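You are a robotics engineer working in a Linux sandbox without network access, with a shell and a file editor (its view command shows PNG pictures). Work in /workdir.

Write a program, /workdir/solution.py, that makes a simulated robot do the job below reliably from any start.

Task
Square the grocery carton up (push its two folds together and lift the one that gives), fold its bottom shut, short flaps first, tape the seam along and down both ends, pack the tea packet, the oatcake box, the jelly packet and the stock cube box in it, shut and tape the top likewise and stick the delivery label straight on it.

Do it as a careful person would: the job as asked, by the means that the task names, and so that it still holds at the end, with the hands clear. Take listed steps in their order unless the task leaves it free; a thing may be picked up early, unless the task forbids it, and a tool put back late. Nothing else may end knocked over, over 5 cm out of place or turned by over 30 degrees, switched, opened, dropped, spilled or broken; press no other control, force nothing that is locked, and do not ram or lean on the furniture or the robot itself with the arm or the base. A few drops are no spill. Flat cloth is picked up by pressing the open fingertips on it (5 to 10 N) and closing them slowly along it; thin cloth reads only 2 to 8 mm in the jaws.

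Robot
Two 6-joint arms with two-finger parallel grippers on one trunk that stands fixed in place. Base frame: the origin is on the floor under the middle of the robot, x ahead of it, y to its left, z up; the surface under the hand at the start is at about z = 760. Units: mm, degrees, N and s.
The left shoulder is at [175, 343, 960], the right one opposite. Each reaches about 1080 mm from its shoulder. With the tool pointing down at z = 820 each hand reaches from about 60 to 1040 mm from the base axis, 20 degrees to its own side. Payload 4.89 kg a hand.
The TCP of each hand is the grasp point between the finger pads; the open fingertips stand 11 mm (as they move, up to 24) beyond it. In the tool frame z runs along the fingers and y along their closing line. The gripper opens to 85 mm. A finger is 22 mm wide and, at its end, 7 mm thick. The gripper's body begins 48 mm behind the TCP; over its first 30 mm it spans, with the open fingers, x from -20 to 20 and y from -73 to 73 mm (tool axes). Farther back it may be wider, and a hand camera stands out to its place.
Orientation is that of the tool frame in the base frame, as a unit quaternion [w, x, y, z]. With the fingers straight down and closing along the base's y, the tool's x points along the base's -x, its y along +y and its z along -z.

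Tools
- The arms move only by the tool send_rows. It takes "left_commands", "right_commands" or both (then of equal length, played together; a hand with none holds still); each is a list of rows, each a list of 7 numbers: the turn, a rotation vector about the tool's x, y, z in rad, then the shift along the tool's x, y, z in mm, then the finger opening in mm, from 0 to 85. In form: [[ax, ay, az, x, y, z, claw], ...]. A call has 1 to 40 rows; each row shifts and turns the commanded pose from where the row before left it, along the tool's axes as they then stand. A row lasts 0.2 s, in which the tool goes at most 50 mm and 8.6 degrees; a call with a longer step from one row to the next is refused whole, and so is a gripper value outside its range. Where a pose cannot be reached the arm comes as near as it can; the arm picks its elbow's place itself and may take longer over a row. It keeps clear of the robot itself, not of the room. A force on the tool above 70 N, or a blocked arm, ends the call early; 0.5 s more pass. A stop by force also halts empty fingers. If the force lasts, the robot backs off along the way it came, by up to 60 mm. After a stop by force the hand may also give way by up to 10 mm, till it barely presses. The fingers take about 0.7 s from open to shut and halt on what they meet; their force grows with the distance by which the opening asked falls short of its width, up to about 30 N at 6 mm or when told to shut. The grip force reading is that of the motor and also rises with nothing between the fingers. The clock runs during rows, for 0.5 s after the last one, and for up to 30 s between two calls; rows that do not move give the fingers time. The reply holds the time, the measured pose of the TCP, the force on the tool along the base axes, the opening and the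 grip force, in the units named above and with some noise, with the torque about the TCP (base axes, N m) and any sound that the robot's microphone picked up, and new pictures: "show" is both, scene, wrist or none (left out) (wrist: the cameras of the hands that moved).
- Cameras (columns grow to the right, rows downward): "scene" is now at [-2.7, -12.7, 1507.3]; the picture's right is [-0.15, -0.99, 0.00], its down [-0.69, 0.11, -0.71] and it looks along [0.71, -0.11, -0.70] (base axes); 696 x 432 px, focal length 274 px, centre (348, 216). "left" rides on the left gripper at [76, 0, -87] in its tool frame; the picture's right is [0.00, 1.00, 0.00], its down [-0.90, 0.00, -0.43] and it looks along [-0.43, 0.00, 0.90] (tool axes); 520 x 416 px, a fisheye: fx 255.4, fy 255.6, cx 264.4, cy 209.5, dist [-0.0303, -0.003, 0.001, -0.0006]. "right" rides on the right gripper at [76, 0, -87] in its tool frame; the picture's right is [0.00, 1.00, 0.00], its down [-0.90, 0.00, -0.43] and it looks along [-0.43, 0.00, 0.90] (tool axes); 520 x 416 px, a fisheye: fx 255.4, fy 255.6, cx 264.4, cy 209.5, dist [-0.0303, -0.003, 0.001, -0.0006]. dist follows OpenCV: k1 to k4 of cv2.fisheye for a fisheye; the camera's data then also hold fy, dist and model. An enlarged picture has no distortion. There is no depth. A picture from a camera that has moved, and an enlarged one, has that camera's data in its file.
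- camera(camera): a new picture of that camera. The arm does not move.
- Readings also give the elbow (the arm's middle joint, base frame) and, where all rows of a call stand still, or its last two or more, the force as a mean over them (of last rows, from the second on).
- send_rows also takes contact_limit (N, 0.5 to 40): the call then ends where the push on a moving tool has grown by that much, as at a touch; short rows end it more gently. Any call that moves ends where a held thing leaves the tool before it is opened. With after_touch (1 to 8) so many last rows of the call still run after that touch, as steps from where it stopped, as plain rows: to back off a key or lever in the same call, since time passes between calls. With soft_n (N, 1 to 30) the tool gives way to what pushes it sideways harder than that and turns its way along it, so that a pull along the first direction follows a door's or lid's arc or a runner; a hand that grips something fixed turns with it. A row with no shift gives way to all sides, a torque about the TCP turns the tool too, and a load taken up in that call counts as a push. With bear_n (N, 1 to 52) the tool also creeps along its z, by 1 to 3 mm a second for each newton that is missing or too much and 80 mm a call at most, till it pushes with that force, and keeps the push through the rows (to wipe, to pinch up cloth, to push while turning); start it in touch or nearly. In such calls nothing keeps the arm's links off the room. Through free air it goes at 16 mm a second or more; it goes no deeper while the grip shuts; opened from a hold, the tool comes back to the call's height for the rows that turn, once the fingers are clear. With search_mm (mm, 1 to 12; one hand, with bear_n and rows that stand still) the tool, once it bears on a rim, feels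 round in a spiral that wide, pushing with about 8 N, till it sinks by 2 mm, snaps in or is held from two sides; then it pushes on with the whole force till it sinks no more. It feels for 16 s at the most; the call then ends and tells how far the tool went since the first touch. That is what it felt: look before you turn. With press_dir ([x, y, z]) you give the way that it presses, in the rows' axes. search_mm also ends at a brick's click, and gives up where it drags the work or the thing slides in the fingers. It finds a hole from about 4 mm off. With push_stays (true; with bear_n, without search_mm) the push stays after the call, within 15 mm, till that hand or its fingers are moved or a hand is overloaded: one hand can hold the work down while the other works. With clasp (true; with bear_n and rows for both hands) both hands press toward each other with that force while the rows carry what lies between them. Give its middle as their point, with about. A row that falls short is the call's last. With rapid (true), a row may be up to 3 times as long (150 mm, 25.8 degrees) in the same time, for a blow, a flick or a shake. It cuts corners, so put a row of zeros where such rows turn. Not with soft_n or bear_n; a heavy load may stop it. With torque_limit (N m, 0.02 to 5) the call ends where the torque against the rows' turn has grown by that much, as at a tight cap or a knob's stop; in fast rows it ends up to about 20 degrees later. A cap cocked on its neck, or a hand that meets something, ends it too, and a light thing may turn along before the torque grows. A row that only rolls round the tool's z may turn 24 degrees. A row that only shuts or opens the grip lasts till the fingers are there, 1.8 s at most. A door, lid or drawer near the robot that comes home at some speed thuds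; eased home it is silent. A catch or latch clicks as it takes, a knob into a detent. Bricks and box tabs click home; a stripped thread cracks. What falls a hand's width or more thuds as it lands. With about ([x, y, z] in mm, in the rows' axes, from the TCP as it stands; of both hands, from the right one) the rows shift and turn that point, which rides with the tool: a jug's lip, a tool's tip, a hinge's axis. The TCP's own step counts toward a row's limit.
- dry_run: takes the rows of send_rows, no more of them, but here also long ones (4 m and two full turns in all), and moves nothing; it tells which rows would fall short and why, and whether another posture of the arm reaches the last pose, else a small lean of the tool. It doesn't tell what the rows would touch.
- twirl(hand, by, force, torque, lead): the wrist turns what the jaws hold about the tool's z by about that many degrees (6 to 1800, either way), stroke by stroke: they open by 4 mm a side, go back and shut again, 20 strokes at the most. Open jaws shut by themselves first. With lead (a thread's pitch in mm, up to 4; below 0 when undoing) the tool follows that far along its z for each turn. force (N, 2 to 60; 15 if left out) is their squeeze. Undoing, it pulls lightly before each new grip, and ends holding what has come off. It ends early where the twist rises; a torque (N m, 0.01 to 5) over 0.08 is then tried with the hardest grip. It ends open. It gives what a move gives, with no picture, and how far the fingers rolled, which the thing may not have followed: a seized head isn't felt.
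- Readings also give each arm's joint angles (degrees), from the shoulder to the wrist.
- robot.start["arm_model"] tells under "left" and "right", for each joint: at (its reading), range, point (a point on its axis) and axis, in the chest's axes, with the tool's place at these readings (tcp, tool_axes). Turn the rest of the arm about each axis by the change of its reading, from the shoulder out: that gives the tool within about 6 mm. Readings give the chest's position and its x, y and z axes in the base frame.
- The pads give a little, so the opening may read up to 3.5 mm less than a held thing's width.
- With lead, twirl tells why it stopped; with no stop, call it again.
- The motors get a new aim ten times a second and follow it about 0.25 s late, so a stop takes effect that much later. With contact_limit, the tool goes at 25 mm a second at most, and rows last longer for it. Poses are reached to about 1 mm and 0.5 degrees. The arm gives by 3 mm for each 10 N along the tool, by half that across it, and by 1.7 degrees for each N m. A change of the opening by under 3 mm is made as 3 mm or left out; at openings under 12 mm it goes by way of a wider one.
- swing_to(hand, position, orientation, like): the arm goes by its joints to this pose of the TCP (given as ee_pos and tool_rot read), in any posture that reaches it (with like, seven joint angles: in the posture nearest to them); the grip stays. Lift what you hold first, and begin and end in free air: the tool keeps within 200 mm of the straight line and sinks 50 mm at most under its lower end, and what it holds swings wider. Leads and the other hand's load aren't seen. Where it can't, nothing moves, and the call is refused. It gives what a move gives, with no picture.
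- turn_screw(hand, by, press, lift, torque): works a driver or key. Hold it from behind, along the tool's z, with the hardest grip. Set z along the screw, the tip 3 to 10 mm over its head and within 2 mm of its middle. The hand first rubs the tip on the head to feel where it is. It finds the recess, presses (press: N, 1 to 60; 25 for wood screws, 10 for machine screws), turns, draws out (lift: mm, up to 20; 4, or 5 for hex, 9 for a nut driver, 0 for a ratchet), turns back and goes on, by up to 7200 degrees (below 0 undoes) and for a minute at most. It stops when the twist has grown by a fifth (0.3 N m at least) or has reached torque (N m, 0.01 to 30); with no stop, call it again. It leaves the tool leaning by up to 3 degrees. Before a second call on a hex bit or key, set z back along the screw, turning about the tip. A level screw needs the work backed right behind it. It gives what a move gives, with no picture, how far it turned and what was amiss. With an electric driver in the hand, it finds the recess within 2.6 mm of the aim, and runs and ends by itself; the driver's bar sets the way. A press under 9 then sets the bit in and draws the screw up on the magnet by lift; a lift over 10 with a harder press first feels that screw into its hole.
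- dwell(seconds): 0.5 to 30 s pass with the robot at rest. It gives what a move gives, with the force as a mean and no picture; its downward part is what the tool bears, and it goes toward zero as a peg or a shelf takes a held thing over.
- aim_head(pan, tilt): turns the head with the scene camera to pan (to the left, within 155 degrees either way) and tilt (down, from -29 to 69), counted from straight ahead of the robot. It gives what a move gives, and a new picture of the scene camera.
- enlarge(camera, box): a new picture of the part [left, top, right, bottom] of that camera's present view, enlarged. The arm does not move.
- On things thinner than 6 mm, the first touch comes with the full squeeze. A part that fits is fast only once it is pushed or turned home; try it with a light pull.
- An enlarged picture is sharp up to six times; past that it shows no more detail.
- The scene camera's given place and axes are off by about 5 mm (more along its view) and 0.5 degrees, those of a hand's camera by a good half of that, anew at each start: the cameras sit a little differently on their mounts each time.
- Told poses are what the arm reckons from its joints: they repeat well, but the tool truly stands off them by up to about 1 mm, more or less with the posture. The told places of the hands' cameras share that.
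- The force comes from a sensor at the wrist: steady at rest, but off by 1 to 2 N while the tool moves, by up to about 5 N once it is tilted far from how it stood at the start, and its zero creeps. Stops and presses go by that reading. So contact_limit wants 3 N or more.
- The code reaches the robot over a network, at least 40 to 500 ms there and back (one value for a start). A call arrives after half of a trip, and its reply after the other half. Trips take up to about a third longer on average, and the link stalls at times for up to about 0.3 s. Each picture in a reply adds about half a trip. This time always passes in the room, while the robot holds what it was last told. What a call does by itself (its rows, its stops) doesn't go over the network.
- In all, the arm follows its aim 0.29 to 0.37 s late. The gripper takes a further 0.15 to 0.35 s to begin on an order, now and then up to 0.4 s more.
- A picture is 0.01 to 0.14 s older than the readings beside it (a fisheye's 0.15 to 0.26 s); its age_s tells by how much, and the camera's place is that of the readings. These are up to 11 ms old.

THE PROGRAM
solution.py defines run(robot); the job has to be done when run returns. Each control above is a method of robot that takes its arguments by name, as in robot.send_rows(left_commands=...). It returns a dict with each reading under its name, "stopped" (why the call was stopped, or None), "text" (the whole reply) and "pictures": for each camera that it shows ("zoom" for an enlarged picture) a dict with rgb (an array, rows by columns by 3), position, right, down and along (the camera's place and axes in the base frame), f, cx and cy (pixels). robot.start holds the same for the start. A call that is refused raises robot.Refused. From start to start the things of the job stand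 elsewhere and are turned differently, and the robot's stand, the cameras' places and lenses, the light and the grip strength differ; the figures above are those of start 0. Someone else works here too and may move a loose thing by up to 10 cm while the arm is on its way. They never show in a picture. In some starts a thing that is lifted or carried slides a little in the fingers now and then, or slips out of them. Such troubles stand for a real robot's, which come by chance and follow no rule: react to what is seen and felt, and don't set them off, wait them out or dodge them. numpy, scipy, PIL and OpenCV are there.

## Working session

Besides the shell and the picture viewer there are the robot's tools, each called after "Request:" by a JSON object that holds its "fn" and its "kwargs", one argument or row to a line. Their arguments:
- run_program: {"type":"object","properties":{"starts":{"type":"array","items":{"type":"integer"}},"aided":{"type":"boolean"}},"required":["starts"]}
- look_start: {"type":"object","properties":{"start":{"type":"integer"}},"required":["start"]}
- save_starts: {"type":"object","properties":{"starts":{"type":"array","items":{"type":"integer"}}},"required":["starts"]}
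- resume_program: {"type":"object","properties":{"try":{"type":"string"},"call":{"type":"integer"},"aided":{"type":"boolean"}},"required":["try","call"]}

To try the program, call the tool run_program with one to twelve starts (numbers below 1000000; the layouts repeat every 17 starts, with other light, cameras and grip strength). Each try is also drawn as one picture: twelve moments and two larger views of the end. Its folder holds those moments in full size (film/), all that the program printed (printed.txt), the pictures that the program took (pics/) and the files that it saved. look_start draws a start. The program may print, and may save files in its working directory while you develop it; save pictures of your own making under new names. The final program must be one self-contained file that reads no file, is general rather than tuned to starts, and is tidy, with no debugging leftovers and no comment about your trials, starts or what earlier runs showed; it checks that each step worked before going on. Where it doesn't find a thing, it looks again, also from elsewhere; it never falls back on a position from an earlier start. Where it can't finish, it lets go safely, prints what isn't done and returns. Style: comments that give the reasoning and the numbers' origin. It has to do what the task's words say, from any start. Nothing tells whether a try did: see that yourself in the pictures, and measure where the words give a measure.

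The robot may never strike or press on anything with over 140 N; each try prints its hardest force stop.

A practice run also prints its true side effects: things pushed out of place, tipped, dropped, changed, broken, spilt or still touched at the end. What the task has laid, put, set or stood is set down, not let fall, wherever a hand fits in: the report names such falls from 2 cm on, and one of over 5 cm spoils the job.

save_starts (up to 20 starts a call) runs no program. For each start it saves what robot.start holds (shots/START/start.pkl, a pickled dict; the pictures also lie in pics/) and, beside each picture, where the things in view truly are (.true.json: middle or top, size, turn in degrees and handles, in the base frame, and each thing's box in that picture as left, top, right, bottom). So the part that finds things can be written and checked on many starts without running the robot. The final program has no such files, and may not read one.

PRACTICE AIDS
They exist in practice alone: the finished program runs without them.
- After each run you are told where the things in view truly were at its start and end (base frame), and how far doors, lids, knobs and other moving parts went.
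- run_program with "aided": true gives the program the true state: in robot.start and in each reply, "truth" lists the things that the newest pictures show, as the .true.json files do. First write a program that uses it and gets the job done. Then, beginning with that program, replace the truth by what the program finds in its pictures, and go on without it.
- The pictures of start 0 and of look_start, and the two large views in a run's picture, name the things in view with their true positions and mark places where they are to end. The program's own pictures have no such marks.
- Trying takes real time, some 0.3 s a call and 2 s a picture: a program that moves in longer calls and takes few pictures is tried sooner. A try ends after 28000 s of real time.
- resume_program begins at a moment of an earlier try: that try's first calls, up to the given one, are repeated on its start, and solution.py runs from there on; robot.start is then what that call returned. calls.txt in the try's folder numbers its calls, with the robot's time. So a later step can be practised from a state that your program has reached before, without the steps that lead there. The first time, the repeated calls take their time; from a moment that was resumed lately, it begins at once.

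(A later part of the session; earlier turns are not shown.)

```bash
cd /workdir; sed -n 420,860p solution.py
```

```text
        self.centre, self.focal = vec(picture["cx"], picture["cy"]), vec(picture["f"], picture["fy"])

    def pixels(self, points):
        ray = (points - self.eye) @ self.axes
        aside = np.hypot(ray[..., 0], ray[..., 1]) + 1e-9
        angle = np.arctan2(aside, ray[..., 2])
        bent = angle * np.polyval([*self.lens[::-1], 1], angle ** 2)
        return self.centre + self.focal * ray[..., :2] * (bent / aside)[..., None]

    def sample(self, points):
        """The colours at an array of points, and which of them are in clear view."""
        at = self.pixels(points).astype(np.float32)
        seen = (at[..., 1] > 2) & (at[..., 1] < self.FINGERS) & (np.linalg.norm(at - self.centre, axis=-1) < self.CIRCLE)
        return cv2.remap(self.rgb.astype(np.float32) / 255, at, None, cv2.INTER_LINEAR, borderMode=cv2.BORDER_REPLICATE), seen


class Plan:
    """A photo redrawn as if the camera looked straight down, where moving a thing on the table only shifts its marks.

    It holds one map for each direction of an edge and one for each colour, all from 0 to 1.
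    """

    FOCAL, HALF = 330.0, 400  # px: a little finer than the photo, and 50 degrees to each side
    UNSEEN = 0.3  # what is out of view neither draws a fit nor repels it

    def __init__(self, photo):
        self.photo, self.eye = photo, photo.eye
        x, y = np.meshgrid(*[np.arange(-self.HALF, self.HALF + 1) / self.FOCAL] * 2)
        rgb, seen = photo.sample(self.eye + np.dstack([x, y, -np.ones_like(x)]))
        self.seen = cv2.erode(seen.astype(np.uint8), np.ones((7, 7)), borderValue=0) > 0
        # Shade changes lightness but hardly the tint, so the tint counts double.
        lab = cv2.cvtColor(rgb, cv2.COLOR_RGB2Lab) * np.float32([1, 2, 2])
        x, y = np.meshgrid(*[np.arange(-9.0, 10)] * 2)
        maps = []
        for angle in np.arange(DIRECTIONS) * 180 / DIRECTIONS:
            along, across = x * cos(angle) + y * sin(angle), y * cos(angle) - x * sin(angle)
            # The slope across the edge, smoothed over 4 px along it and over a camera's blur across it.
            kernel = across * np.exp(-(along / 4) ** 2 / 2 - (across / 1.3) ** 2 / 2)
            step = np.linalg.norm(cv2.filter2D(lab, -1, kernel * 2 / np.abs(kernel).sum()), axis=2)
            # A faint edge (a step of 6) counts half as much as the strongest, so that no single one decides.
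            maps.append(step / (step + 6))
        hsv = cv2.cvtColor(cv2.GaussianBlur(rgb, (0, 0), 1.5), cv2.COLOR_RGB2HSV)
        maps += [likeness(hsv, colour) for colour in COLOURS]
        self.sharp = np.where(self.seen, np.array(maps, np.float32), np.float32(self.UNSEEN))
        self.broad = np.array([cv2.dilate(m, np.ones((5, 5))) for m in self.sharp[:DIRECTIONS]] + list(self.sharp[DIRECTIONS:]))

    def lookup(self, marks, spot, shifts):
        """Map, row and column of each mark, for each shift of the spot along the base's x and y."""
        ray = spot.at(0, 0, 0) + marks[:, :3] @ spot.axes.T - self.eye
        way = marks[:, 3:6] @ spot.axes.T
        scale = self.FOCAL / np.maximum(-ray[:, 2], 20)
        flat = way[:, :2] + ray[:, :2] * (way[:, 2] * scale / self.FOCAL)[:, None]
        direction = np.rint(np.arctan2(flat[:, 1], flat[:, 0]) / math.pi * DIRECTIONS).astype(int) % DIRECTIONS
        column, row = (np.clip(np.rint((ray[:, i] + shifts[:, None]) * scale).astype(int) + self.HALF, 0, 2 * self.HALF) for i in (0, 1))
        return np.where(marks[:, 6] < 0, direction, DIRECTIONS + marks[:, 6].astype(int)), row[:, None], column[None]

    def search(self, maps, parts, guess, reach, step, swing, spin):
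        """The best place on a grid for each heading, best first. Each part of a thing takes the shape that suits it best."""
        shifts, found = np.arange(-math.ceil(reach / step), math.ceil(reach / step) + 1) * step, []
        for by in np.arange(-math.ceil(swing / spin), math.ceil(swing / spin) + 1) * spin:
            spot = guess.moved(by=by)
            scores = [np.array([maps[self.lookup(marks, spot, shifts)].sum(-1) for marks in part.values()]) for part in parts]
            total = sum(score.max(0) for score in scores)
            row, column = np.unravel_index(total.argmax(), total.shape)
            shapes = [list(part)[score[:, row, column].argmax()] for part, score in zip(parts, scores)]
            found.append((total.max(), Spot(spot.x + shifts[column], spot.y + shifts[row], spot.heading), shapes))
        return sorted(found, key=lambda f: -f[0])

    def fit(self, parts, guess, reach, swing):
        """Seek a thing (a list of parts, each a dict of shapes) within `reach` mm and `swing` degrees of a guess."""
        marks = np.vstack([next(iter(part.values())) for part in parts])
        # The first grid is as coarse as the broad maps allow: five pixels, also at the thing's far corners.
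        step = 5 * (self.eye[2] - TABLE - marks[:, 2].max()) / self.FOCAL
        spin = math.degrees(1.5 * step / np.abs(marks[:, :2]).max())
        few = [dict(list(part.items())[::2 if len(part) > 2 else 1]) for part in parts]
        rough = self.search(self.broad, few, guess, reach, step, swing, spin)[:4]
        best = max((self.search(self.sharp, parts, f[1], 1.5 * step, step / 4, spin, spin / 3)[0] for f in rough), key=lambda f: f[0])
        _, spot, shapes = self.search(self.sharp, parts, best[1], step / 3, step / 12, spin / 3, spin / 12)[0]
        return Sighting(spot, shapes, *self.judge(np.vstack([part[shape] for part, shape in zip(parts, shapes)]), spot))

    def judge(self, marks, spot):
        """How well the edges and the worst of the colours show at a spot; nothing counts unless half of it is in view."""
        index = self.lookup(marks, spot, np.zeros(1))
        value, seen, kind = self.sharp[index].ravel(), self.seen[index[1:]].ravel(), marks[:, 6]
        if min(seen[kind == k].mean() for k in set(kind)) < 0.5:
            return 0.0, 0.0
        # In a wrong place among straight-edged things many edges still match, so only the weakest third counts.
        edges = np.sort(value[seen & (kind < 0)])
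        return edges[:len(edges) // 3].mean(), min(value[seen & (kind == k)].mean() for k in set(kind) - {-1})


def find_hub(photo, hub, axes):
    """The middle of the tape gun's hub and the gun's axes, from the dark ring between the red hub and the roll.

    Between two fingers the gun can slide, and turn about their closing line only: four unknowns.
    """
    bearing, radius = np.arange(0, 2 * math.pi, 0.08)[:, None], np.arange(10, 64, 0.2)
    for _ in range(3):
        points = hub + np.dstack([radius * np.cos(bearing), radius * np.sin(bearing)]) @ axes[:, :2].T
        rgb, seen = photo.sample(points)
        hsv = cv2.cvtColor(cv2.blur(rgb, (5, 1)), cv2.COLOR_RGB2HSV)
        # Along each bearing, the ring is where it is darker than 3 mm (15 samples) farther in and farther out.
        inside, outside = np.roll(hsv, 15, 1), np.roll(hsv, -15, 1)
        ring = (np.minimum(inside, outside) - hsv)[..., 2] * likeness(inside, "red") * likeness(outside, "tape") * seen
        rays = (points[np.arange(len(ring)), ring.argmax(1)] - photo.eye)[ring.max(1) > 0.04]
        if len(rays) < len(ring) / 3:
            return None

        def misfit(x):
            middle, normal = hub + x[:3] - photo.eye, turn(axes[:, 1], x[3]) @ axes[:, 2]
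            return np.linalg.norm(rays * (middle @ normal / (rays @ normal))[:, None] - middle, axis=1) - HUB_RADIUS

        x = least_squares(misfit, np.zeros(4), loss="soft_l1", f_scale=0.3).x
        hub, axes = hub + x[:3], turn(axes[:, 1], x[3]) @ axes
    return hub, axes


def bare_stretch(photo, carton, track):
    """At how many of these places (u, h) on the carton's middle line there is no tape.

    Tape is redder than the board beside it: its share of green is a tenth less, in light, shade and gloss alike.
    The samples lie 8 mm or more from the seam and from the tape's borders.
    """
    across = [v * s for v in (8, 12, 16, 36, 40, 44) for s in (-1, 1)]
    rgb, _ = photo.sample(np.array([[carton.at(u, v, h) for v in across] for u, h in track]))
    tape, board = (part.sum(1)[:, 1] / part.sum(1)[:, 0] for part in np.split(rgb, 2, axis=1))
    return int(np.sum(tape > 0.96 * board))


# ---------------------------------------------------------------- what the things look like from above

def lying_carton(skews):
    """The open-ended tube on its front wall, with its end walls at one of these angles; 2 degrees is flat."""
    def shape(skew):
        left, high, far = WIDTH * cos(skew) - LENGTH / 2, WIDTH * sin(skew) + 2 * BOARD, WALL / 2 + FLAP
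        foot, right = -LENGTH / 2 - BOARD * sin(skew), left + LENGTH
        marks = [line((right - 1, -far, high), (right - 1, far, high), 20), line((foot, -far, BOARD), (foot, far, BOARD), 20),
                 painted("board", outline(left + 12, right - 12, 12 - far, far - 12, high, 6))]
        for s in (-1, 1):
            marks += [line((left, s * far, high), (right, s * far, high), 16),
                      line((foot, s * (far - 2), 2 * BOARD), (left, s * (far - 2), high), 8),
                      line((left, s * WALL / 2, high), (left, s * far, high), 5)]
        return np.vstack(marks)

    return [{skew: shape(skew) for skew in skews}]


def open_carton(end):
    """The carton with the four flaps of this end standing up: both borders of each flap's edge.

    These edges are so near the camera that a few millimetres of error in its height matter, so their height is fitted too.
    """
    def shape(high):
        u, v = LENGTH / 2, WIDTH / 2
        marks = [painted("board", outline(-u, u, -v, v, high - 25, 6))]
        for s in (-1, 1):
            for k in (0, BOARD):
                marks += [line((-u, s * (v + k), high), (u, s * (v + k), high), 16),
                          line((s * (u + k), -v, high - BOARD), (s * (u + k), v, high - BOARD))]
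        return np.vstack(marks)

    return [{error: shape(RIM[end] + FLAP + error) for error in range(-9, 10, 3)}]


def ajar_carton(end):
    """The carton with its two long flaps sprung back part of the way; 0 degrees is upright, 90 shut."""
    across = vec(LENGTH / 2 - 2, 0, 0)

    def flap(s, angle):
        up, out = vec(0, -s * sin(angle), cos(angle)), vec(0, s * cos(angle), sin(angle)) * BOARD
        crease = vec(0, s * (FLANK - BOARD / 2), RIM[end]) + out / 2
        tip, face = crease + up * FLAP, crease + up * 60
        return np.vstack([line(tip - across, tip + across), line(tip - out - across, tip - out + across),
                          line(crease - across, crease + across, 16), *[line(crease + k * across, tip + k * across, 10) for k in (-1, 1)],
                          painted("board", line(face - across * 0.8, face + across * 0.8, 8))])

    return [{angle: flap(s, angle) for angle in np.arange(24, 76, 1.5)} for s in (-1, 1)]


def shut_carton(end):
    """The closed end, with the two borders of the tape or with the bare seam."""
    top = RIM[end] + BOARD / 2
    body = np.vstack([outline(1.5 - END, END - 1.5, -FLANK, FLANK, top, 16), painted("board", outline(-105, 105, -70, 70, top, 6))])
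    return [{0: body}, {v: np.vstack([line((-END, s * v, top), (END, s * v, top)) for s in (-1, 1)]) for v in (TAPE / 2, 1.5)}]


def carton_on_side():
    """The carton on its side, the open top towards the robot: a wall and its flap face up."""
    u, near, far, top = LENGTH / 2, -WALL / 2 - FLAP, WALL / 2 + BOARD / 2, 2 * FLANK
    return [{0: np.vstack([outline(-u - 1, u + 1, near, far, top, 16),
                           painted("board", outline(12 - u, u - 12, near + 12, far - 12, top, 6))])}]


def packet(name, floor):
    """One of the goods, face up: a coloured top with a white name panel, which takes the same share of each."""
    long, wide, high = GOODS[name]
    u, v, h = long / 2, wide / 2, floor + high
    return [{0: np.vstack([outline(-u, u, -v, v, h, 10), outline(-0.92 * u, 0.92 * u, -0.33 * v, 0.74 * v, h, 6),
                           *[painted(name, line((-0.9 * u, k * v, h), (0.9 * u, k * v, h), 8)) for k in (-0.88, -0.42, 0.87)],
                           *[painted("white", line((-0.8 * u, k * v, h), (0.8 * u, k * v, h), 4)) for k in (-0.2, 0.62)]])}]


def tape_gun():
    """The gun on its side, about the middle of its handle: a red hub in the roll of tape, and the handle's two sides."""
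    u, v, h = HANDLE[1] - HUB[1], HUB[0] - HANDLE[0], GUN_HEIGHT + HUB[2]
    top = GUN_HEIGHT + HANDLE[2]
    return [{0: np.vstack([circle(u, v, h, HUB_RADIUS), circle(u, v, h, ROLL_RADIUS), painted("red", circle(u, v, h, 28, 10)),
                           painted("tape", circle(u, v, h, 46, 10)),
                           *[line((k, -60, top - 3), (k, 60, top - 3), 14) for k in (-HANDLE_WIDTH / 2, HANDLE_WIDTH / 2)]])}]


def label(h, slopes=((0, 0),), overhang=0):
    """The label, its blue heading (from 90 mm on) towards +v and its other end at the height h.

    Held by that end, it starts at a slope and sags by a further angle, as a beam does under its own weight.
    What overhangs the feeder is white on the white table, and has no edges to go by.
    """
    def shape(slope, sag):
        u, part = LABEL[0] / 2, np.arange(0.5, LABEL[1]) / LABEL[1]
        angles = np.radians(slope + sag * (1 - (1 - part) ** 3))
        spine = np.cumsum(np.column_stack([0 * part, np.cos(angles), -np.sin(angles)]), axis=0) + vec(0, -LABEL[1] / 2, h)

        def at(across, along):
            return spine[along] + vec(across, 0, 0)

        return np.vstack([*[line(at(-u, k), at(u, k), 10) for k in (0, 90, 113) if k >= overhang],
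                          *[line(at(s * u, k), at(s * u, k + 28), 4) for s in (-1, 1) for k in range(overhang, 85, 28)],
                          *[painted("blue", line(at(-u, k), at(u, k), 6)) for k in (94, 109)],
                          *[painted("white", line(at(k, 30), at(k, 85), 6)) for k in (3 - u, u - 3)]])

    return [{slope: shape(*slope) for slope in slopes}]


# ---------------------------------------------------------------- looking

BASE = Spot(0, 0, 0)
CAMERA_AT = vec(76, 0, -87)  # in the tool frame, as the task gives it
# At this height of the TCP the hands pass over the carton however it stands (272 mm with all flaps out).
CRUISE = 320.0

# Each state of the carton: what it looks like, and from where (u, v, h) it just fills the camera's view.
# The squared tube is seen from its left, since from above its skew hardly shows.
CARTON = {"flat": (lying_carton([2]), (85, 0, 440)),
          "skewed": (lying_carton(range(14, 67)), (40, 0, 490)),
          "square": (lying_carton(range(68, 93)), (-180, 0, 500)),
          "on its side": (carton_on_side(), (0, -42, 500)),
          **{end + " " + state: (model(end), (0, 0, RIM[end] + 305))
             for end in RIM for state, model in (("open", open_carton), ("ajar", ajar_carton), ("shut", shut_carton))}}
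# The other things: what each looks like, and the hand that works with it.
THINGS = {**{name: (packet(name, TRAY_FLOOR), "left") for name in GOODS},
          "tape gun": (tape_gun(), "right"), "label": (label(FEEDER, overhang=28), "right")}


def home(hand):
    """Where a hand waits: outside its shoulder and out of the other camera's view of the carton."""
    return BASE.tip((SIDE[hand] * 400, 560, CRUISE + 10), -UP, (0, -1, 0), 85)


def aloft(pose):
    """A pose raised to the cruising height, where the arms reach only about 760 mm ahead."""
    x, y, z = pose[0]
    return (vec(min(x, 760), y, max(z, TABLE + CRUISE)), *pose[1:])


class Eyes(Rig):
    """Finds the things with the hands' cameras and keeps where each was last seen."""

    def __init__(self, robot):
        super().__init__(robot)
        self.offset = {h: np.zeros(3) for h in HANDS}  # how far each camera sits off its told place, in the tool frame
        self.spots = {}
        self.carton, self.state, self.skew = None, "flat", 2.0
        self.plan = None  # the newest look

    def fly(self, hand, pose):
        """Up, across and down to a pose."""
        ends, over = (self.pose(hand), pose), []
        if np.linalg.norm((ends[0][0] - ends[1][0])[:2]) > 40:
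            over = [aloft(end) for end in ends if end[0][2] < TABLE + CRUISE - 15]
        self.travel(**{hand: over + [pose]})

    def rest(self, *hands):
        """Park the hands high and to their sides, out of each other's way."""
        ways = {h: [aloft(self.pose(h)), home(h)] for h in hands if np.linalg.norm(self.pose(h)[0] - home(h)[0]) > 10}
        if ways:
            self.travel(**ways)

    def photo(self, hand):
        # A picture may be 0.26 s old and the arm 0.37 s late: let it stand first.
        self.move(**{hand: [self.here(hand)]})
        return Photo(self.robot.camera(camera=hand)["pictures"][hand], self.pose(hand)[1] @ self.offset[hand])

    def look(self, hand, eye, side):
        """Look down from `eye`, or from as near to it as the arm reaches, with the camera on the hand's side at that bearing."""
        self.rest(*[h for h in HANDS if h != hand and h not in self.carries])
        inward = unit(self.arm[hand].point[1] - eye)
        shortcuts = [(nearer, swing) for nearer in range(0, 300, 15) for swing in range(-60, 61, 15)]
        for nearer, swing in sorted(shortcuts, key=lambda s: s[0] + abs(s[1])):
            # The camera sees from 21 degrees outside the tool's axis to the fingertips, 32 inside: a lean of 6 evens that out.
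            out = vec(cos(side + swing), sin(side + swing), 0)
            R = frame(out * sin(6) - UP * cos(6), out)
            pose = eye + inward * nearer - R @ CAMERA_AT, R, 85
            if self.arm[hand].reaches(pose):
                self.fly(hand, pose)
                self.plan = Plan(self.photo(hand))
                return self.plan
        raise Trouble("the %s camera cannot get to where it has to look" % hand)

    def find(self, name, hand, looks, state, guess, side):
        """Look until a thing shows clearly, in one of its states, from right where that state is best seen.

        It may have been moved by 100 mm since the last look; if it doesn't show within that, look from all round, and
        allow any turn. Seen from within 30 mm of the right place, an error of 5 mm in height shifts it by half a millimetre.
        """
        for u, v in ((0, 0), (0, -120), (0, 120), (-160, 0), (160, 0)):
            spot = guess.moved(u, v)
            for _ in range(3):
                eye = spot.at(*looks[state][1])
                plan = self.look(hand, eye, side)
                fits = {key: plan.fit(parts, spot, 110, 90 if u or v else 24) for key, (parts, _) in looks.items()}
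                best = max(fits, key=lambda key: fits[key].edges * fits[key].clear)
                if not fits[best].clear:
                    break
                state, spot = best, fits[best].spot
                if np.linalg.norm(spot.at(*looks[state][1]) - eye) < 30:
                    return state, fits[best]
        raise Trouble("the %s is nowhere to be seen" % name)

    def see(self, name):
        """Find one of the other things anew, from 330 mm above the table, where a pixel is about a millimetre."""
        parts, hand = THINGS[name]
        self.spots[name] = self.find(name, hand, {name: (parts, (0, 0, 330))}, name, self.spots[name], 90)[1].spot
        return self.spots[name]

    def see_carton(self, *states):
        """Find the carton, and tell which of these states it is in."""
        expected = self.state if self.state in states else states[0]
        self.state, seen = self.find("carton", "left", {s: CARTON[s] for s in states}, expected, self.carton, self.carton.heading)
        self.carton, self.skew = seen.spot, seen.shapes[0]
        return self.state

    def scan(self, hand):
        """Look over the part of the table that a hand reaches, 600 mm at a time, till all its things are found."""
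        things = {name: parts for name, (parts, user) in THINGS.items() if user == hand}
        for ahead, aside in ((780, 300), (780, 550), (780, 50), (650, 300), (900, 300)):
            middle = BASE.moved(SIDE[hand] * aside, ahead)
            plan = self.look(hand, middle.at(0, 0, 520), -SIDE[hand] * 25)
            for name in things.keys() - self.spots.keys():
                seen = plan.fit(things[name], middle, 300, 45)
                if seen.clear:
                    self.spots[name] = seen.spot
            if things.keys() <= self.spots.keys():
                return
        raise Trouble("nowhere to be seen: " + ", ".join(things.keys() - self.spots.keys()))

    def calibrate(self, name):
        """Find the few millimetres by which a camera sits off its told place, from three looks at one thing.

        An error across the view changes sign when the hand is rolled by half a turn; one along it shows as parallax.
        """
        parts, hand = THINGS[name]
        height = TABLE + parts[0][0][:, 2].mean()
        for _ in range(3):
            spot, rows, places = self.see(name), [], []
            for v, side in ((120, 90), (-120, 90), (0, -90)):
                plan = self.look(hand, spot.at(0, v, 330), side)
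                seen = plan.fit(parts, spot, 25, 6)
                places += [seen.spot.x, seen.spot.y]
                slant = (places[-2:] - plan.eye[:2]) / (plan.eye[2] - height)
                rows.append(np.hstack([np.eye(2), -np.column_stack([np.eye(2), slant]) @ self.pose(hand)[1]]))
            (_, _, *offset), misfit, *_ = np.linalg.lstsq(np.vstack(rows), places, rcond=None)
            # The task says about 3 mm on each axis. At over 18 in all, or if the looks don't agree, the thing itself has moved.
            if seen.clear and misfit < 3 ** 2 and np.linalg.norm(offset) < 18:
                self.offset[hand] += offset
                return
        raise Trouble("the looks at the %s don't agree" % name)


# ---------------------------------------------------------------- the job

TRIES = 4  # for each step
# The gun's weight twists it in the fingers, so they take the handle as near to the roll as they fit, leaning away from
# it by 20 degrees, and 7 mm above its middle to stay off the table. The camera is on the side of the roll and sees it.
GUN_GRIP = vec(-188, 33, 7)
GUN_TO_TOOL = frame((sin(20), 0, -cos(20)), (1, 0, 0))
# The open gripper (146 mm) fits into the carton only on its middle line. So the goods go on two stacks along that line,
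# 80 and 54 mm high under a lid at 90, each 15 mm from its end wall.
STACK = {"tea packet": -48.0, "oatcake box": -48.0, "jelly packet": 62.0, "stock cube box": 62.0}
# The leaflet shows the label along one long flap, lapping over the tape: v of its middle, with 4 mm left to the edge.
LABEL_AT = -46.0
LABEL_PINCH = 13.0  # how much of the label the fingers take: the feeder's peel bar is 18 mm in


class Job(Eyes):
    """The steps of the task. Heights h count from the table; u and v are those of the carton unless said otherwise."""

    def __init__(self, robot):
        super().__init__(robot)
        self.work = self.near = None  # where the carton is folded and taped, and where it is turned over
        self.taken = {}  # for each hand: the pose and opening with which it took what it holds
        self.gun_in_hand = None  # the roller's place and the gun's axes in the tool frame
        self.gun_rest = None  # the same in the base frame, as it lay
        self.hub_error = None
        self.packed = []

    def steps(self):
        """Each step's name, the look that tells whether it is done, and the work."""
        def becomes(before, after):
            return lambda: self.see_carton(before, after) == after

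        def close(end):
            return [("fold the %s flaps" % end, becomes(end + " open", end + " ajar"), lambda: self.fold_flaps(end)),
                    ("tape the " + end, lambda: self.is_taped(end), lambda: self.tape(end))]

        return [("find the things", lambda: self.work is not None, self.survey),
                ("open the carton", becomes("flat", "skewed"), self.open_tube),
                ("square the carton", becomes("skewed", "square"), self.overbend),
                ("stand the carton bottom up", becomes("square", "bottom open"), self.stand_bottom_up),
                *close("bottom"),
                ("tip the carton on its side", becomes("bottom shut", "on its side"),
                 lambda: self.tip_over(MIDDLE["bottom"], FLANK, "on its side")),
                ("stand the carton upright", becomes("on its side", "top open"), lambda: self.tip_over(FLANK, MIDDLE["top"], "top open")),
                *[("pack the " + name, lambda name=name: self.is_packed(name), lambda name=name: self.pack(name)) for name in GOODS],
                *close("top"),
                ("stick the label on", self.is_labelled, self.stick_label)]

    def achieve(self, done, work):
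        """Look, work and look again until a step is done; False if it won't be."""
        for tries in range(TRIES + 1):
            try:
                if done():
                    return True
                if tries < TRIES:
                    work()
            except (Trouble, self.robot.Refused) as trouble:
                print("Trouble:", trouble)
                if not self.withdraw():
                    break
        return False

    def withdraw(self):
```

```bash
cd /workdir; sed -n 860,1180p solution.py
```

```text
    def withdraw(self):
        """Set the carton down, put back what else the hands hold, and park them; False if they can't get clear."""
        for _ in range(TRIES):
            try:
                self.settle()
                if "carton" in self.carries.values():
                    self.carries = {}
                    self.together([[self.here(h, -UP * 60) for h in HANDS]], step=3, contact_limit=4)
                low = [h for h in HANDS if self.aim[h][0][2] < TABLE + CRUISE]
                self.grip(**{h: self.opening[h] if h in self.carries else np.clip(self.width(h) + 12, 30, 85) for h in HANDS})
                for hand in low:
                    ahead = self.gun_in_hand[1][:, 0] if self.carries.get(hand) == "tape gun" else vec(0, 0, 1)
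                    # Back out by more than a finger's length, along the fingers or the gun, as far as there is room.
                    with suppress(Trouble):
                        self.move(**{hand: [self.here(hand, -self.aim[hand][1] @ ahead * 55)]}, step=10)
                self.rest(*[h for h in HANDS if h not in self.carries])
                for hand in list(self.carries):
                    self.put_back(hand)
                self.rest(*HANDS)
                return True
            except (Trouble, self.robot.Refused) as trouble:
                print("Trouble:", trouble)
        return False

    def take(self, hand, name, opening):
        """Note what the hand has just gripped, and how to put it back."""
        self.carries[hand], self.taken[hand] = name, (*self.pose(hand), opening)

    def put_back(self, hand):
        """Set a thing down where it was taken, by feel over the last 22 mm, since it may have slid in the fingers."""
        place, R, opening = self.taken[hand]
        self.fly(hand, (place + UP * 200, R))
        if self.carries[hand] == "tape gun":
            # The gun is long: if it has turned in the fingers, the hand has to lean so that it lands flat.
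            self.measure_gun()
            place, R, _ = self.gun_pose(*self.gun_rest)
        self.travel(**{hand: [(place + UP * 22, R)]}, step=25)
        self.touch(hand, -UP * 30, 7)
        del self.carries[hand]
        self.grip(**{hand: opening})
        self.move(**{hand: [self.here(hand, UP * 100)]})

    def survey(self):
        self.rest(*HANDS)
        self.scan("left")
        self.calibrate(min(GOODS, key=lambda name: self.spots[name].x))
        self.scan("right")
        self.calibrate("tape gun")
        # The search for the carton begins beside the tray.
        x, y = np.median([(self.spots[name].x, self.spots[name].y) for name in GOODS], axis=0)
        self.carton = Spot(x, y - 250, 0)
        # The work is done between the shoulders, on the part of the table that the flat carton frees: 60 mm short of the
        # tray's middle, which keeps the wrists off the leaflet behind, and within the 742 mm at which the right arm still
        # gets over the far flaps. Turned by 30 degrees, the carton can be held from beyond the gun's path without the
        # arms crossing; it is turned over square to the robot, where both wrists have the same room.
        self.work = Spot(min(x - 60, 742), -40, 30)
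        self.near = Spot(self.work.x - 25, self.work.y + 5, 0)

    # ------------------------------------------------------------ squaring

    def open_tube(self):
        """Push the flat carton's two folds together and lift the one that gives: the right one, which lies on top."""
        # The left hand needs 42 mm between the tray and the fold.
        row = np.median([self.carton.local(self.spots[name].at(0, 0, 0))[0] for name in GOODS])
        lack = row + TRAY_WIDTH / 2 + 42 + LENGTH / 2
        if lack > 2:
            self.slide_flat(lack)
            self.see_carton("flat")
        c = self.carton
        self.rest(*HANDS)

        # A finger's flat side would clamp both layers of a fold and lock it, so only an edge may push, at the height of
        # the crease. With the outer edge on the table, leans of 7 and 25 degrees put the inner one at 3 and 9 mm.
        def stop(u, h=0.0, lean=7.0):
            return c.tip((u - 2 * FINGER * cos(lean), -27, h), (sin(lean), 0, -cos(lean)), (-1, 0, 0), 30, (FINGER, 0))

        def push(u, h=0.0):
            return c.tip((u, -27, h + 2 * FINGER * sin(25)), (-sin(25), 0, -cos(25)), (-1, 0, 0), 30, (FINGER, 0))

        left, right = -LENGTH / 2 - 6, LENGTH / 2 + WIDTH + 8
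        self.travel(left=[stop(left, 200), stop(left, 30)], right=[push(right, 200), push(right, 30)])
        self.settle()
        self.move(left=[stop(left, 18)] * 2, right=[push(right, 18)] * 2)
        for hand in HANDS:
            went = self.touch(hand, -UP * 22, 3)
            # A finger that lands on the carton stops at least a board's thickness early.
            if went is None or went < 15.5:
                raise Trouble("a finger did not reach the table beside the carton's fold")
        if self.touch("right", -c.U * 30, 5) is None:
            raise Trouble("the fingers did not find the carton's folds")
        left_at, right_at = self.aim["left"][0] - stop(0)[0], self.aim["right"][0] - push(0)[0]

        def folds(angle):
            """The right fold on its arc, with the end walls at this angle."""
            # The left hand does the first 90 mm of the closing: that moves the carton clear of the tray for the overbend.
            shift = min(90.0, WIDTH * (1 - cos(angle)))
            # Nearly flat, the carton gives only to about 10 N, which is 9.5 mm of the two arms' give.
            squeeze = np.interp(angle, [12, 30], [9.5, 2])
            # The left hand leans out of the way of the rising wall.
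            lean = np.interp(angle, [20, 50, 95], [7, 12, 30])
            rise = WIDTH * (sin(angle) - sin(2)) + np.interp(angle, [2, 10], [0, 3])
            return (shifted(stop(shift, 0, lean), left_at),
                    shifted(push(shift - squeeze - WIDTH * (1 - cos(angle)), rise), right_at))

        self.together([folds(2)] * 3)
        for angles in (np.arange(3, 21), np.arange(24, 101, 4)):
            if self.together([folds(a) for a in angles], step=10, contact_limit=20):
                raise Trouble("the carton did not give")
        self.carton, self.state = c.moved(u=90 - 6), "skewed"
        # The tube springs most of the way back; the finger goes with it, so that it doesn't snap.
        arc = [self.here("right", WIDTH * (c.U * (cos(a) - cos(100)) + UP * (sin(a) - sin(100)))) for a in range(96, 47, -4)]
        self.move(right=arc, step=12)
        self.move(right=[self.here("right", c.U * 35 - UP * 10)], step=4)
        self.move(left=[self.here("left", -c.U * 10), self.here("left", -c.U * 20 + UP * 200)],
                  right=[self.here("right", c.U * 10), self.here("right", c.U * 10 + UP * 120)])

    def slide_flat(self, by):
        """Slide the flat carton to the right under both hands' fingertips; 3 mm past the touch presses with about 7 N."""
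        c = self.carton
        poses = [c.tip((u, 0, 30), -UP, (0, -1, 0), 60) for u in (-70, 230)]
        self.travel(left=[shifted(poses[0], UP * 150), poses[0]], right=[shifted(poses[1], UP * 150), poses[1]])
        for hand in HANDS:
            if self.touch(hand, -UP * 30, 4, 3) is None:
                raise Trouble("the flat carton is not under the fingers")
        press = -UP * 3
        way = [press] * 2 + [press + c.U * (by + 1)] * 3 + [c.U * by + UP * 10]
        self.together([[self.here(h, d) for h in HANDS] for d in way], step=6)
        self.together([[self.here(h, UP * 150) for h in HANDS]])
        self.carton = c.moved(u=by)

    def overbend(self):
        """Bend the tube on past square, to the 135 degrees that its creases allow, so that it springs back to about square."""
        c = self.carton
        self.rest(*HANDS)

        def pin(v, h):
            """The left hand holds the lowest flap down from the robot's side, laid back under the sweep of the upper one."""
            return c.tip((20, v, h), (0, sin(50), -cos(50)), (0, -1, 0), 50, (FINGER, 0))

        def wall(angle, gap=0.0):
            """The right hand pushes the upper fold while that overhangs, and then the wall itself, 20 mm from the fold."""
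            if angle < 90:
                u, h = WIDTH * cos(angle) + BOARD * sin(angle), WIDTH * sin(angle) - 20
            else:
                u, h = (WIDTH - 20) * cos(angle) + BOARD * sin(angle), (WIDTH - 20) * sin(angle) - BOARD * cos(angle)
            return c.tip((LENGTH / 2 + u + gap, 0, BOARD + h), -UP, (-1, 0, 0), 50, (FINGER, 0))

        edge, beside = -WALL / 2 - FLAP, wall(self.skew, 25)
        self.travel(left=[pin(edge - 65, 150), pin(edge - 30, 12)], right=[shifted(beside, UP * 150), beside])
        self.move(left=[pin(edge + 9, 12)] * 2)
        if self.touch("left", -UP * 15) is None:
            raise Trouble("the fingers did not find the flap to hold the carton by")
        self.move(left=[self.here("left", -UP * 5)] * 2)
        self.move(right=[wall(a) for a in np.linspace(self.skew, 126, 18)], step=12)
        # Slowly into the creases' stop; the last 5 degrees are the arm's own give.
        self.move(right=[wall(a) for a in (130, 134, 138, 140, 140, 140)], step=4)
        self.state = "square"
        self.move(right=[wall(a) for a in np.linspace(130, 56, 16)], step=12)
        self.move(left=[self.here("left", UP * 25), self.here("left", UP * 40 - c.V * 80), self.here("left", UP * 250 - c.V * 80)],
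                  right=[self.here("right", c.U * 20), self.here("right", c.U * 40 + UP * 80), self.here("right", c.U * 40 + UP * 160)])

    # ------------------------------------------------------------ turning it over

    def roll(self, hold, start, before, after):
        """Lift the held carton, turn its near side up on the way to its near place, and lower it till it stands.

        `before` and `after` are the heights of its middle, so its lowest edge keeps the same gap all the way: 22 mm,
        enough for the arms' lag and for the carton's sag, and little to fall should it slip.
        """
        def between(t, clear):
            spot = start.towards(self.near, t)
            return hold(spot.at(0, 0, before * cos(90 * t) + after * sin(90 * t) + clear), spot.axes @ turn((1, 0, 0), -90 * t))

        self.carries = dict.fromkeys(HANDS, "carton")
        self.together([between(0, 22)], step=6)
        self.together([between(t, 22) for t in np.linspace(0, 1, 19)[1:]] + [between(1, 10)] * 3, step=15)
        if not self.together([between(1, -8)], step=2, contact_limit=4):
            raise Trouble("the carton did not come to stand on the table")
        self.carries, self.carton = {}, self.near

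    def stand_bottom_up(self):
        """An open tube would fold between two hands, so each pinches one of the short bottom flaps, which point at the robot."""
        c, skew = self.carton, self.skew
        self.rest(*HANDS)

        def pinch(middle, axes, skew=90.0, back=0.0, opening=0.0):
            # The TCP is 15 mm in from the flap's edge. 22 mm above its middle and tilted by 11 degrees, the wrists clear the table.
            along, out = vec(cos(skew), 0, sin(skew)), vec(sin(skew), 0, -cos(skew))
            R = axes @ frame(vec(0, cos(11), 0) - along * sin(11), -along)
            grip = along * 22 - vec(0, WALL / 2 + FLAP - 14.5 + back, 0)
            return [(middle + axes @ (SIDE[h] * (vec(LENGTH / 2, 0, 0) + out * BOARD / 2) + grip), R, opening) for h in HANDS]

        middle = c.at(WIDTH / 2 * cos(skew), 0, BOARD + WIDTH / 2 * sin(skew))
        before = pinch(middle, c.axes, skew, 50, 44)
        above = [(p + UP * 150, turn(c.U, -35) @ R, o) for p, R, o in before]
        self.travel(left=[above[0], before[0]], right=[above[1], before[1]])
        self.settle()
        if self.together([pinch(middle, c.axes, skew, 0, 44)], step=5, contact_limit=8):
            raise Trouble("a finger met the edge of a flap")
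        self.grip(left=0, right=0)
        if not all(map(self.pinches_board, HANDS)):
            raise Trouble("a short flap is not between the fingers")
        # Off the table, the hands take out what is left of the skew.
        self.carries = dict.fromkeys(HANDS, "carton")
        self.together([pinch(middle + UP * 12, c.axes, skew), pinch(middle + UP * 22, c.axes)], step=5)
        self.roll(pinch, Spot(*middle[:2], c.heading), FLANK, MIDDLE["bottom"])
        self.state = "bottom open"
        self.grip(left=40, right=40)
        self.together([[self.here(h, UP * 55) for h in HANDS]])

    def pinches_board(self, hand):
        return BOARD - 2 < self.width(hand) < BOARD + 2.5

    def over_ends(self):
        """The hands' poses above the carton's ends, on the way to and from a clasp."""
        c = self.carton
        return [(c.at(SIDE[h] * (END + 70), -50, 290), c.axes @ frame((-SIDE[h] * 0.4, 0.4, -1), (SIDE[h], 0, 0)), 70) for h in HANDS]

    def clasp(self, height, slant):
        """Take the carton between both hands by its end walls. Gives the function from a pose of it to the hands' poses.

        The fingers point `slant` degrees from straight down towards the far side. They lean in by 30 degrees, so that
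        only their tips touch, and are 70 mm open, so that the carton can't swing between them.
        """
        c = self.carton
        self.rest(*HANDS)

        def hold(middle, axes, reach):
            poses = []
            for hand in HANDS:
                out = vec(SIDE[hand], 0, 0)
                R = axes @ frame(vec(0, sin(slant), -cos(slant)) * cos(30) - out * sin(30), out)
                poses.append((middle + axes @ out * reach - R @ vec(-FINGER, 0, tip_reach(70)), R, 70))
            return poses

        middle = c.at(0, 0, height)
        beside = hold(middle, c.axes, END + 15)
        self.travel(**{h: [above, shifted(pose, SIDE[h] * c.U * 30 + UP * 70), pose]
                       for h, above, pose in zip(HANDS, self.over_ends(), beside)})
        self.settle()
        if not self.together([hold(middle, c.axes, END - 8)], step=2, contact_limit=4):
            raise Trouble("the carton is not between the hands")
        closed = (self.aim["right"][0] - beside[1][0] - self.aim["left"][0] + beside[0][0]) @ c.U
        # Each hand had 15 mm to go; a look errs by less than 6.
        if closed / 2 > -9:
            raise Trouble("a hand met the carton too early")
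        # 3.5 mm past the touch is about 10 N a side: several times the carton's weight, and far from crushing it.
        reach = END + 15 + closed / 2 - 3.5
        self.together([hold(middle, c.axes, reach)] * 3, step=2)
        return lambda at, axes: hold(at, axes, reach)

    def unclasp(self):
        out = self.carton.U
        self.together([[self.here(h, SIDE[h] * out * 15) for h in HANDS]] * 2, step=5)
        self.together([[self.here(h, SIDE[h] * out * 25 + UP * 60) for h in HANDS], self.over_ends()])

    def slide_to(self, goal, height):
        """Slide the standing carton to a place, unless it is as near to it as the arms' reach has room for."""
        start = self.carton
        if start.apart(goal) > 12 or abs(start.heading - goal.heading) > 4:
            hold = self.clasp(height, 15)
            way = [start.towards(goal, t) for t in (*np.linspace(0, 1, 9)[1:], 1)]
            self.together([hold(spot.at(0, 0, height), spot.axes) for spot in way], step=12)
            self.carton = goal
            self.unclasp()
            self.see_carton(self.state)

    def tip_over(self, before, after, state):
        """A quarter turn. The hands begin 12 degrees short of level, so that they end about straight down."""
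        self.slide_to(self.near, before)
        self.roll(self.clasp(before, 78), self.carton, before, after)
        self.state = state
        self.unclasp()

    # ------------------------------------------------------------ folding

    def fold_flaps(self, end):
        """Fold the short flaps in and the long ones over them. Angles count from upright; 90 is shut.

        A crease springs back by about half its bend. A short flap that stands up again would jam a long one, so the
        short ones are held down until a long one lies over them.
        """
        self.slide_to(self.work, MIDDLE[end])
        c, rim = self.carton, RIM[end]

        def against(out, aside, angle, far, along, camera, opening=0.0, gap=0.0):
            """A fingertip on the outer face of the flap on the side `out`, `aside` from its middle and `far` from its crease."""
            out, R = vec(*out, 0), frame(along, camera)
            # The short flaps are creased a board's thickness lower, to lie under the long ones.
            crease = out * (vec(END, FLANK, 0) - BOARD / 2) + np.abs(np.cross(out, UP)) * aside + UP * (rim - BOARD * abs(out[0]))
            up, normal = UP * cos(angle) - out * sin(angle), out * cos(angle) + UP * sin(angle)
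            # A fingertip is 7 mm thick: half of that if one finger pushes, all of it for two shut ones.
            half = 3.5 if opening else 7.0
            clear = BOARD / 2 + gap + FINGER * abs(normal @ R[:, 0]) + half * abs(normal @ R[:, 1])
            finger = (opening / 2 + 3.5) * np.sign(out @ R[:, 1]) if opening else 0.0
            return c.tip(crease + up * far + normal * clear, along, camera, opening, (0, finger))

        def crease(angle, gap=0.0):
            """Both short flaps at once and at their middles: the pushes cancel, so the carton neither slides nor shears."""
            return [against((s, 0), 0, angle, 66, (-s * sin(20), 0, -cos(20)), (s, 0, 0), 60, gap) for s in (-1, 1)]

        def shorts(angle):
            """The left hand takes its flap down first. The right one follows, wide open, so that it ends with one finger
            on each flap's tip (they are 68 mm apart), on the near side, where the far long flap won't meet it."""
            lead, far = np.interp(angle, [35, 65], [35, 95]), np.interp(angle, [60, 90], [68, END - BOARD / 2 - (85 + 7) / 2])
            return (against((-1, 0), 40, lead, 58, (sin(30), 0, -cos(30)), (0, 1, 0)),
                    against((1, 0), -48, angle, far, (0, -sin(10), -cos(10)), (0, -1, 0), 85))

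        def pinch(angle, back=0.0, opening=0.0):
            """The far long flap, pinched at its left end: a push from one side alone would slide the carton."""
            up = vec(0, -sin(angle), cos(angle))
            R = c.axes @ frame(vec(cos(25), 0, 0) - up * sin(25), -up)
            return c.at(*(vec(14 - LENGTH / 2 - back, FLANK - BOARD / 2, rim) + up * 62)), R, opening

        def long(hand, angle, gap=0.0):
            """The right hand on the near long flap, the left on the far one, each on its own half and leaning to its own side."""
            side = SIDE[hand]
            far = np.interp(angle, [0, 60], [74, 58])
            return against((0, -side), side * 55, angle, far, (-side * sin(30), 0, -cos(30)), (0, -1, 0), gap=gap)

        def press_down(hand, since):
```

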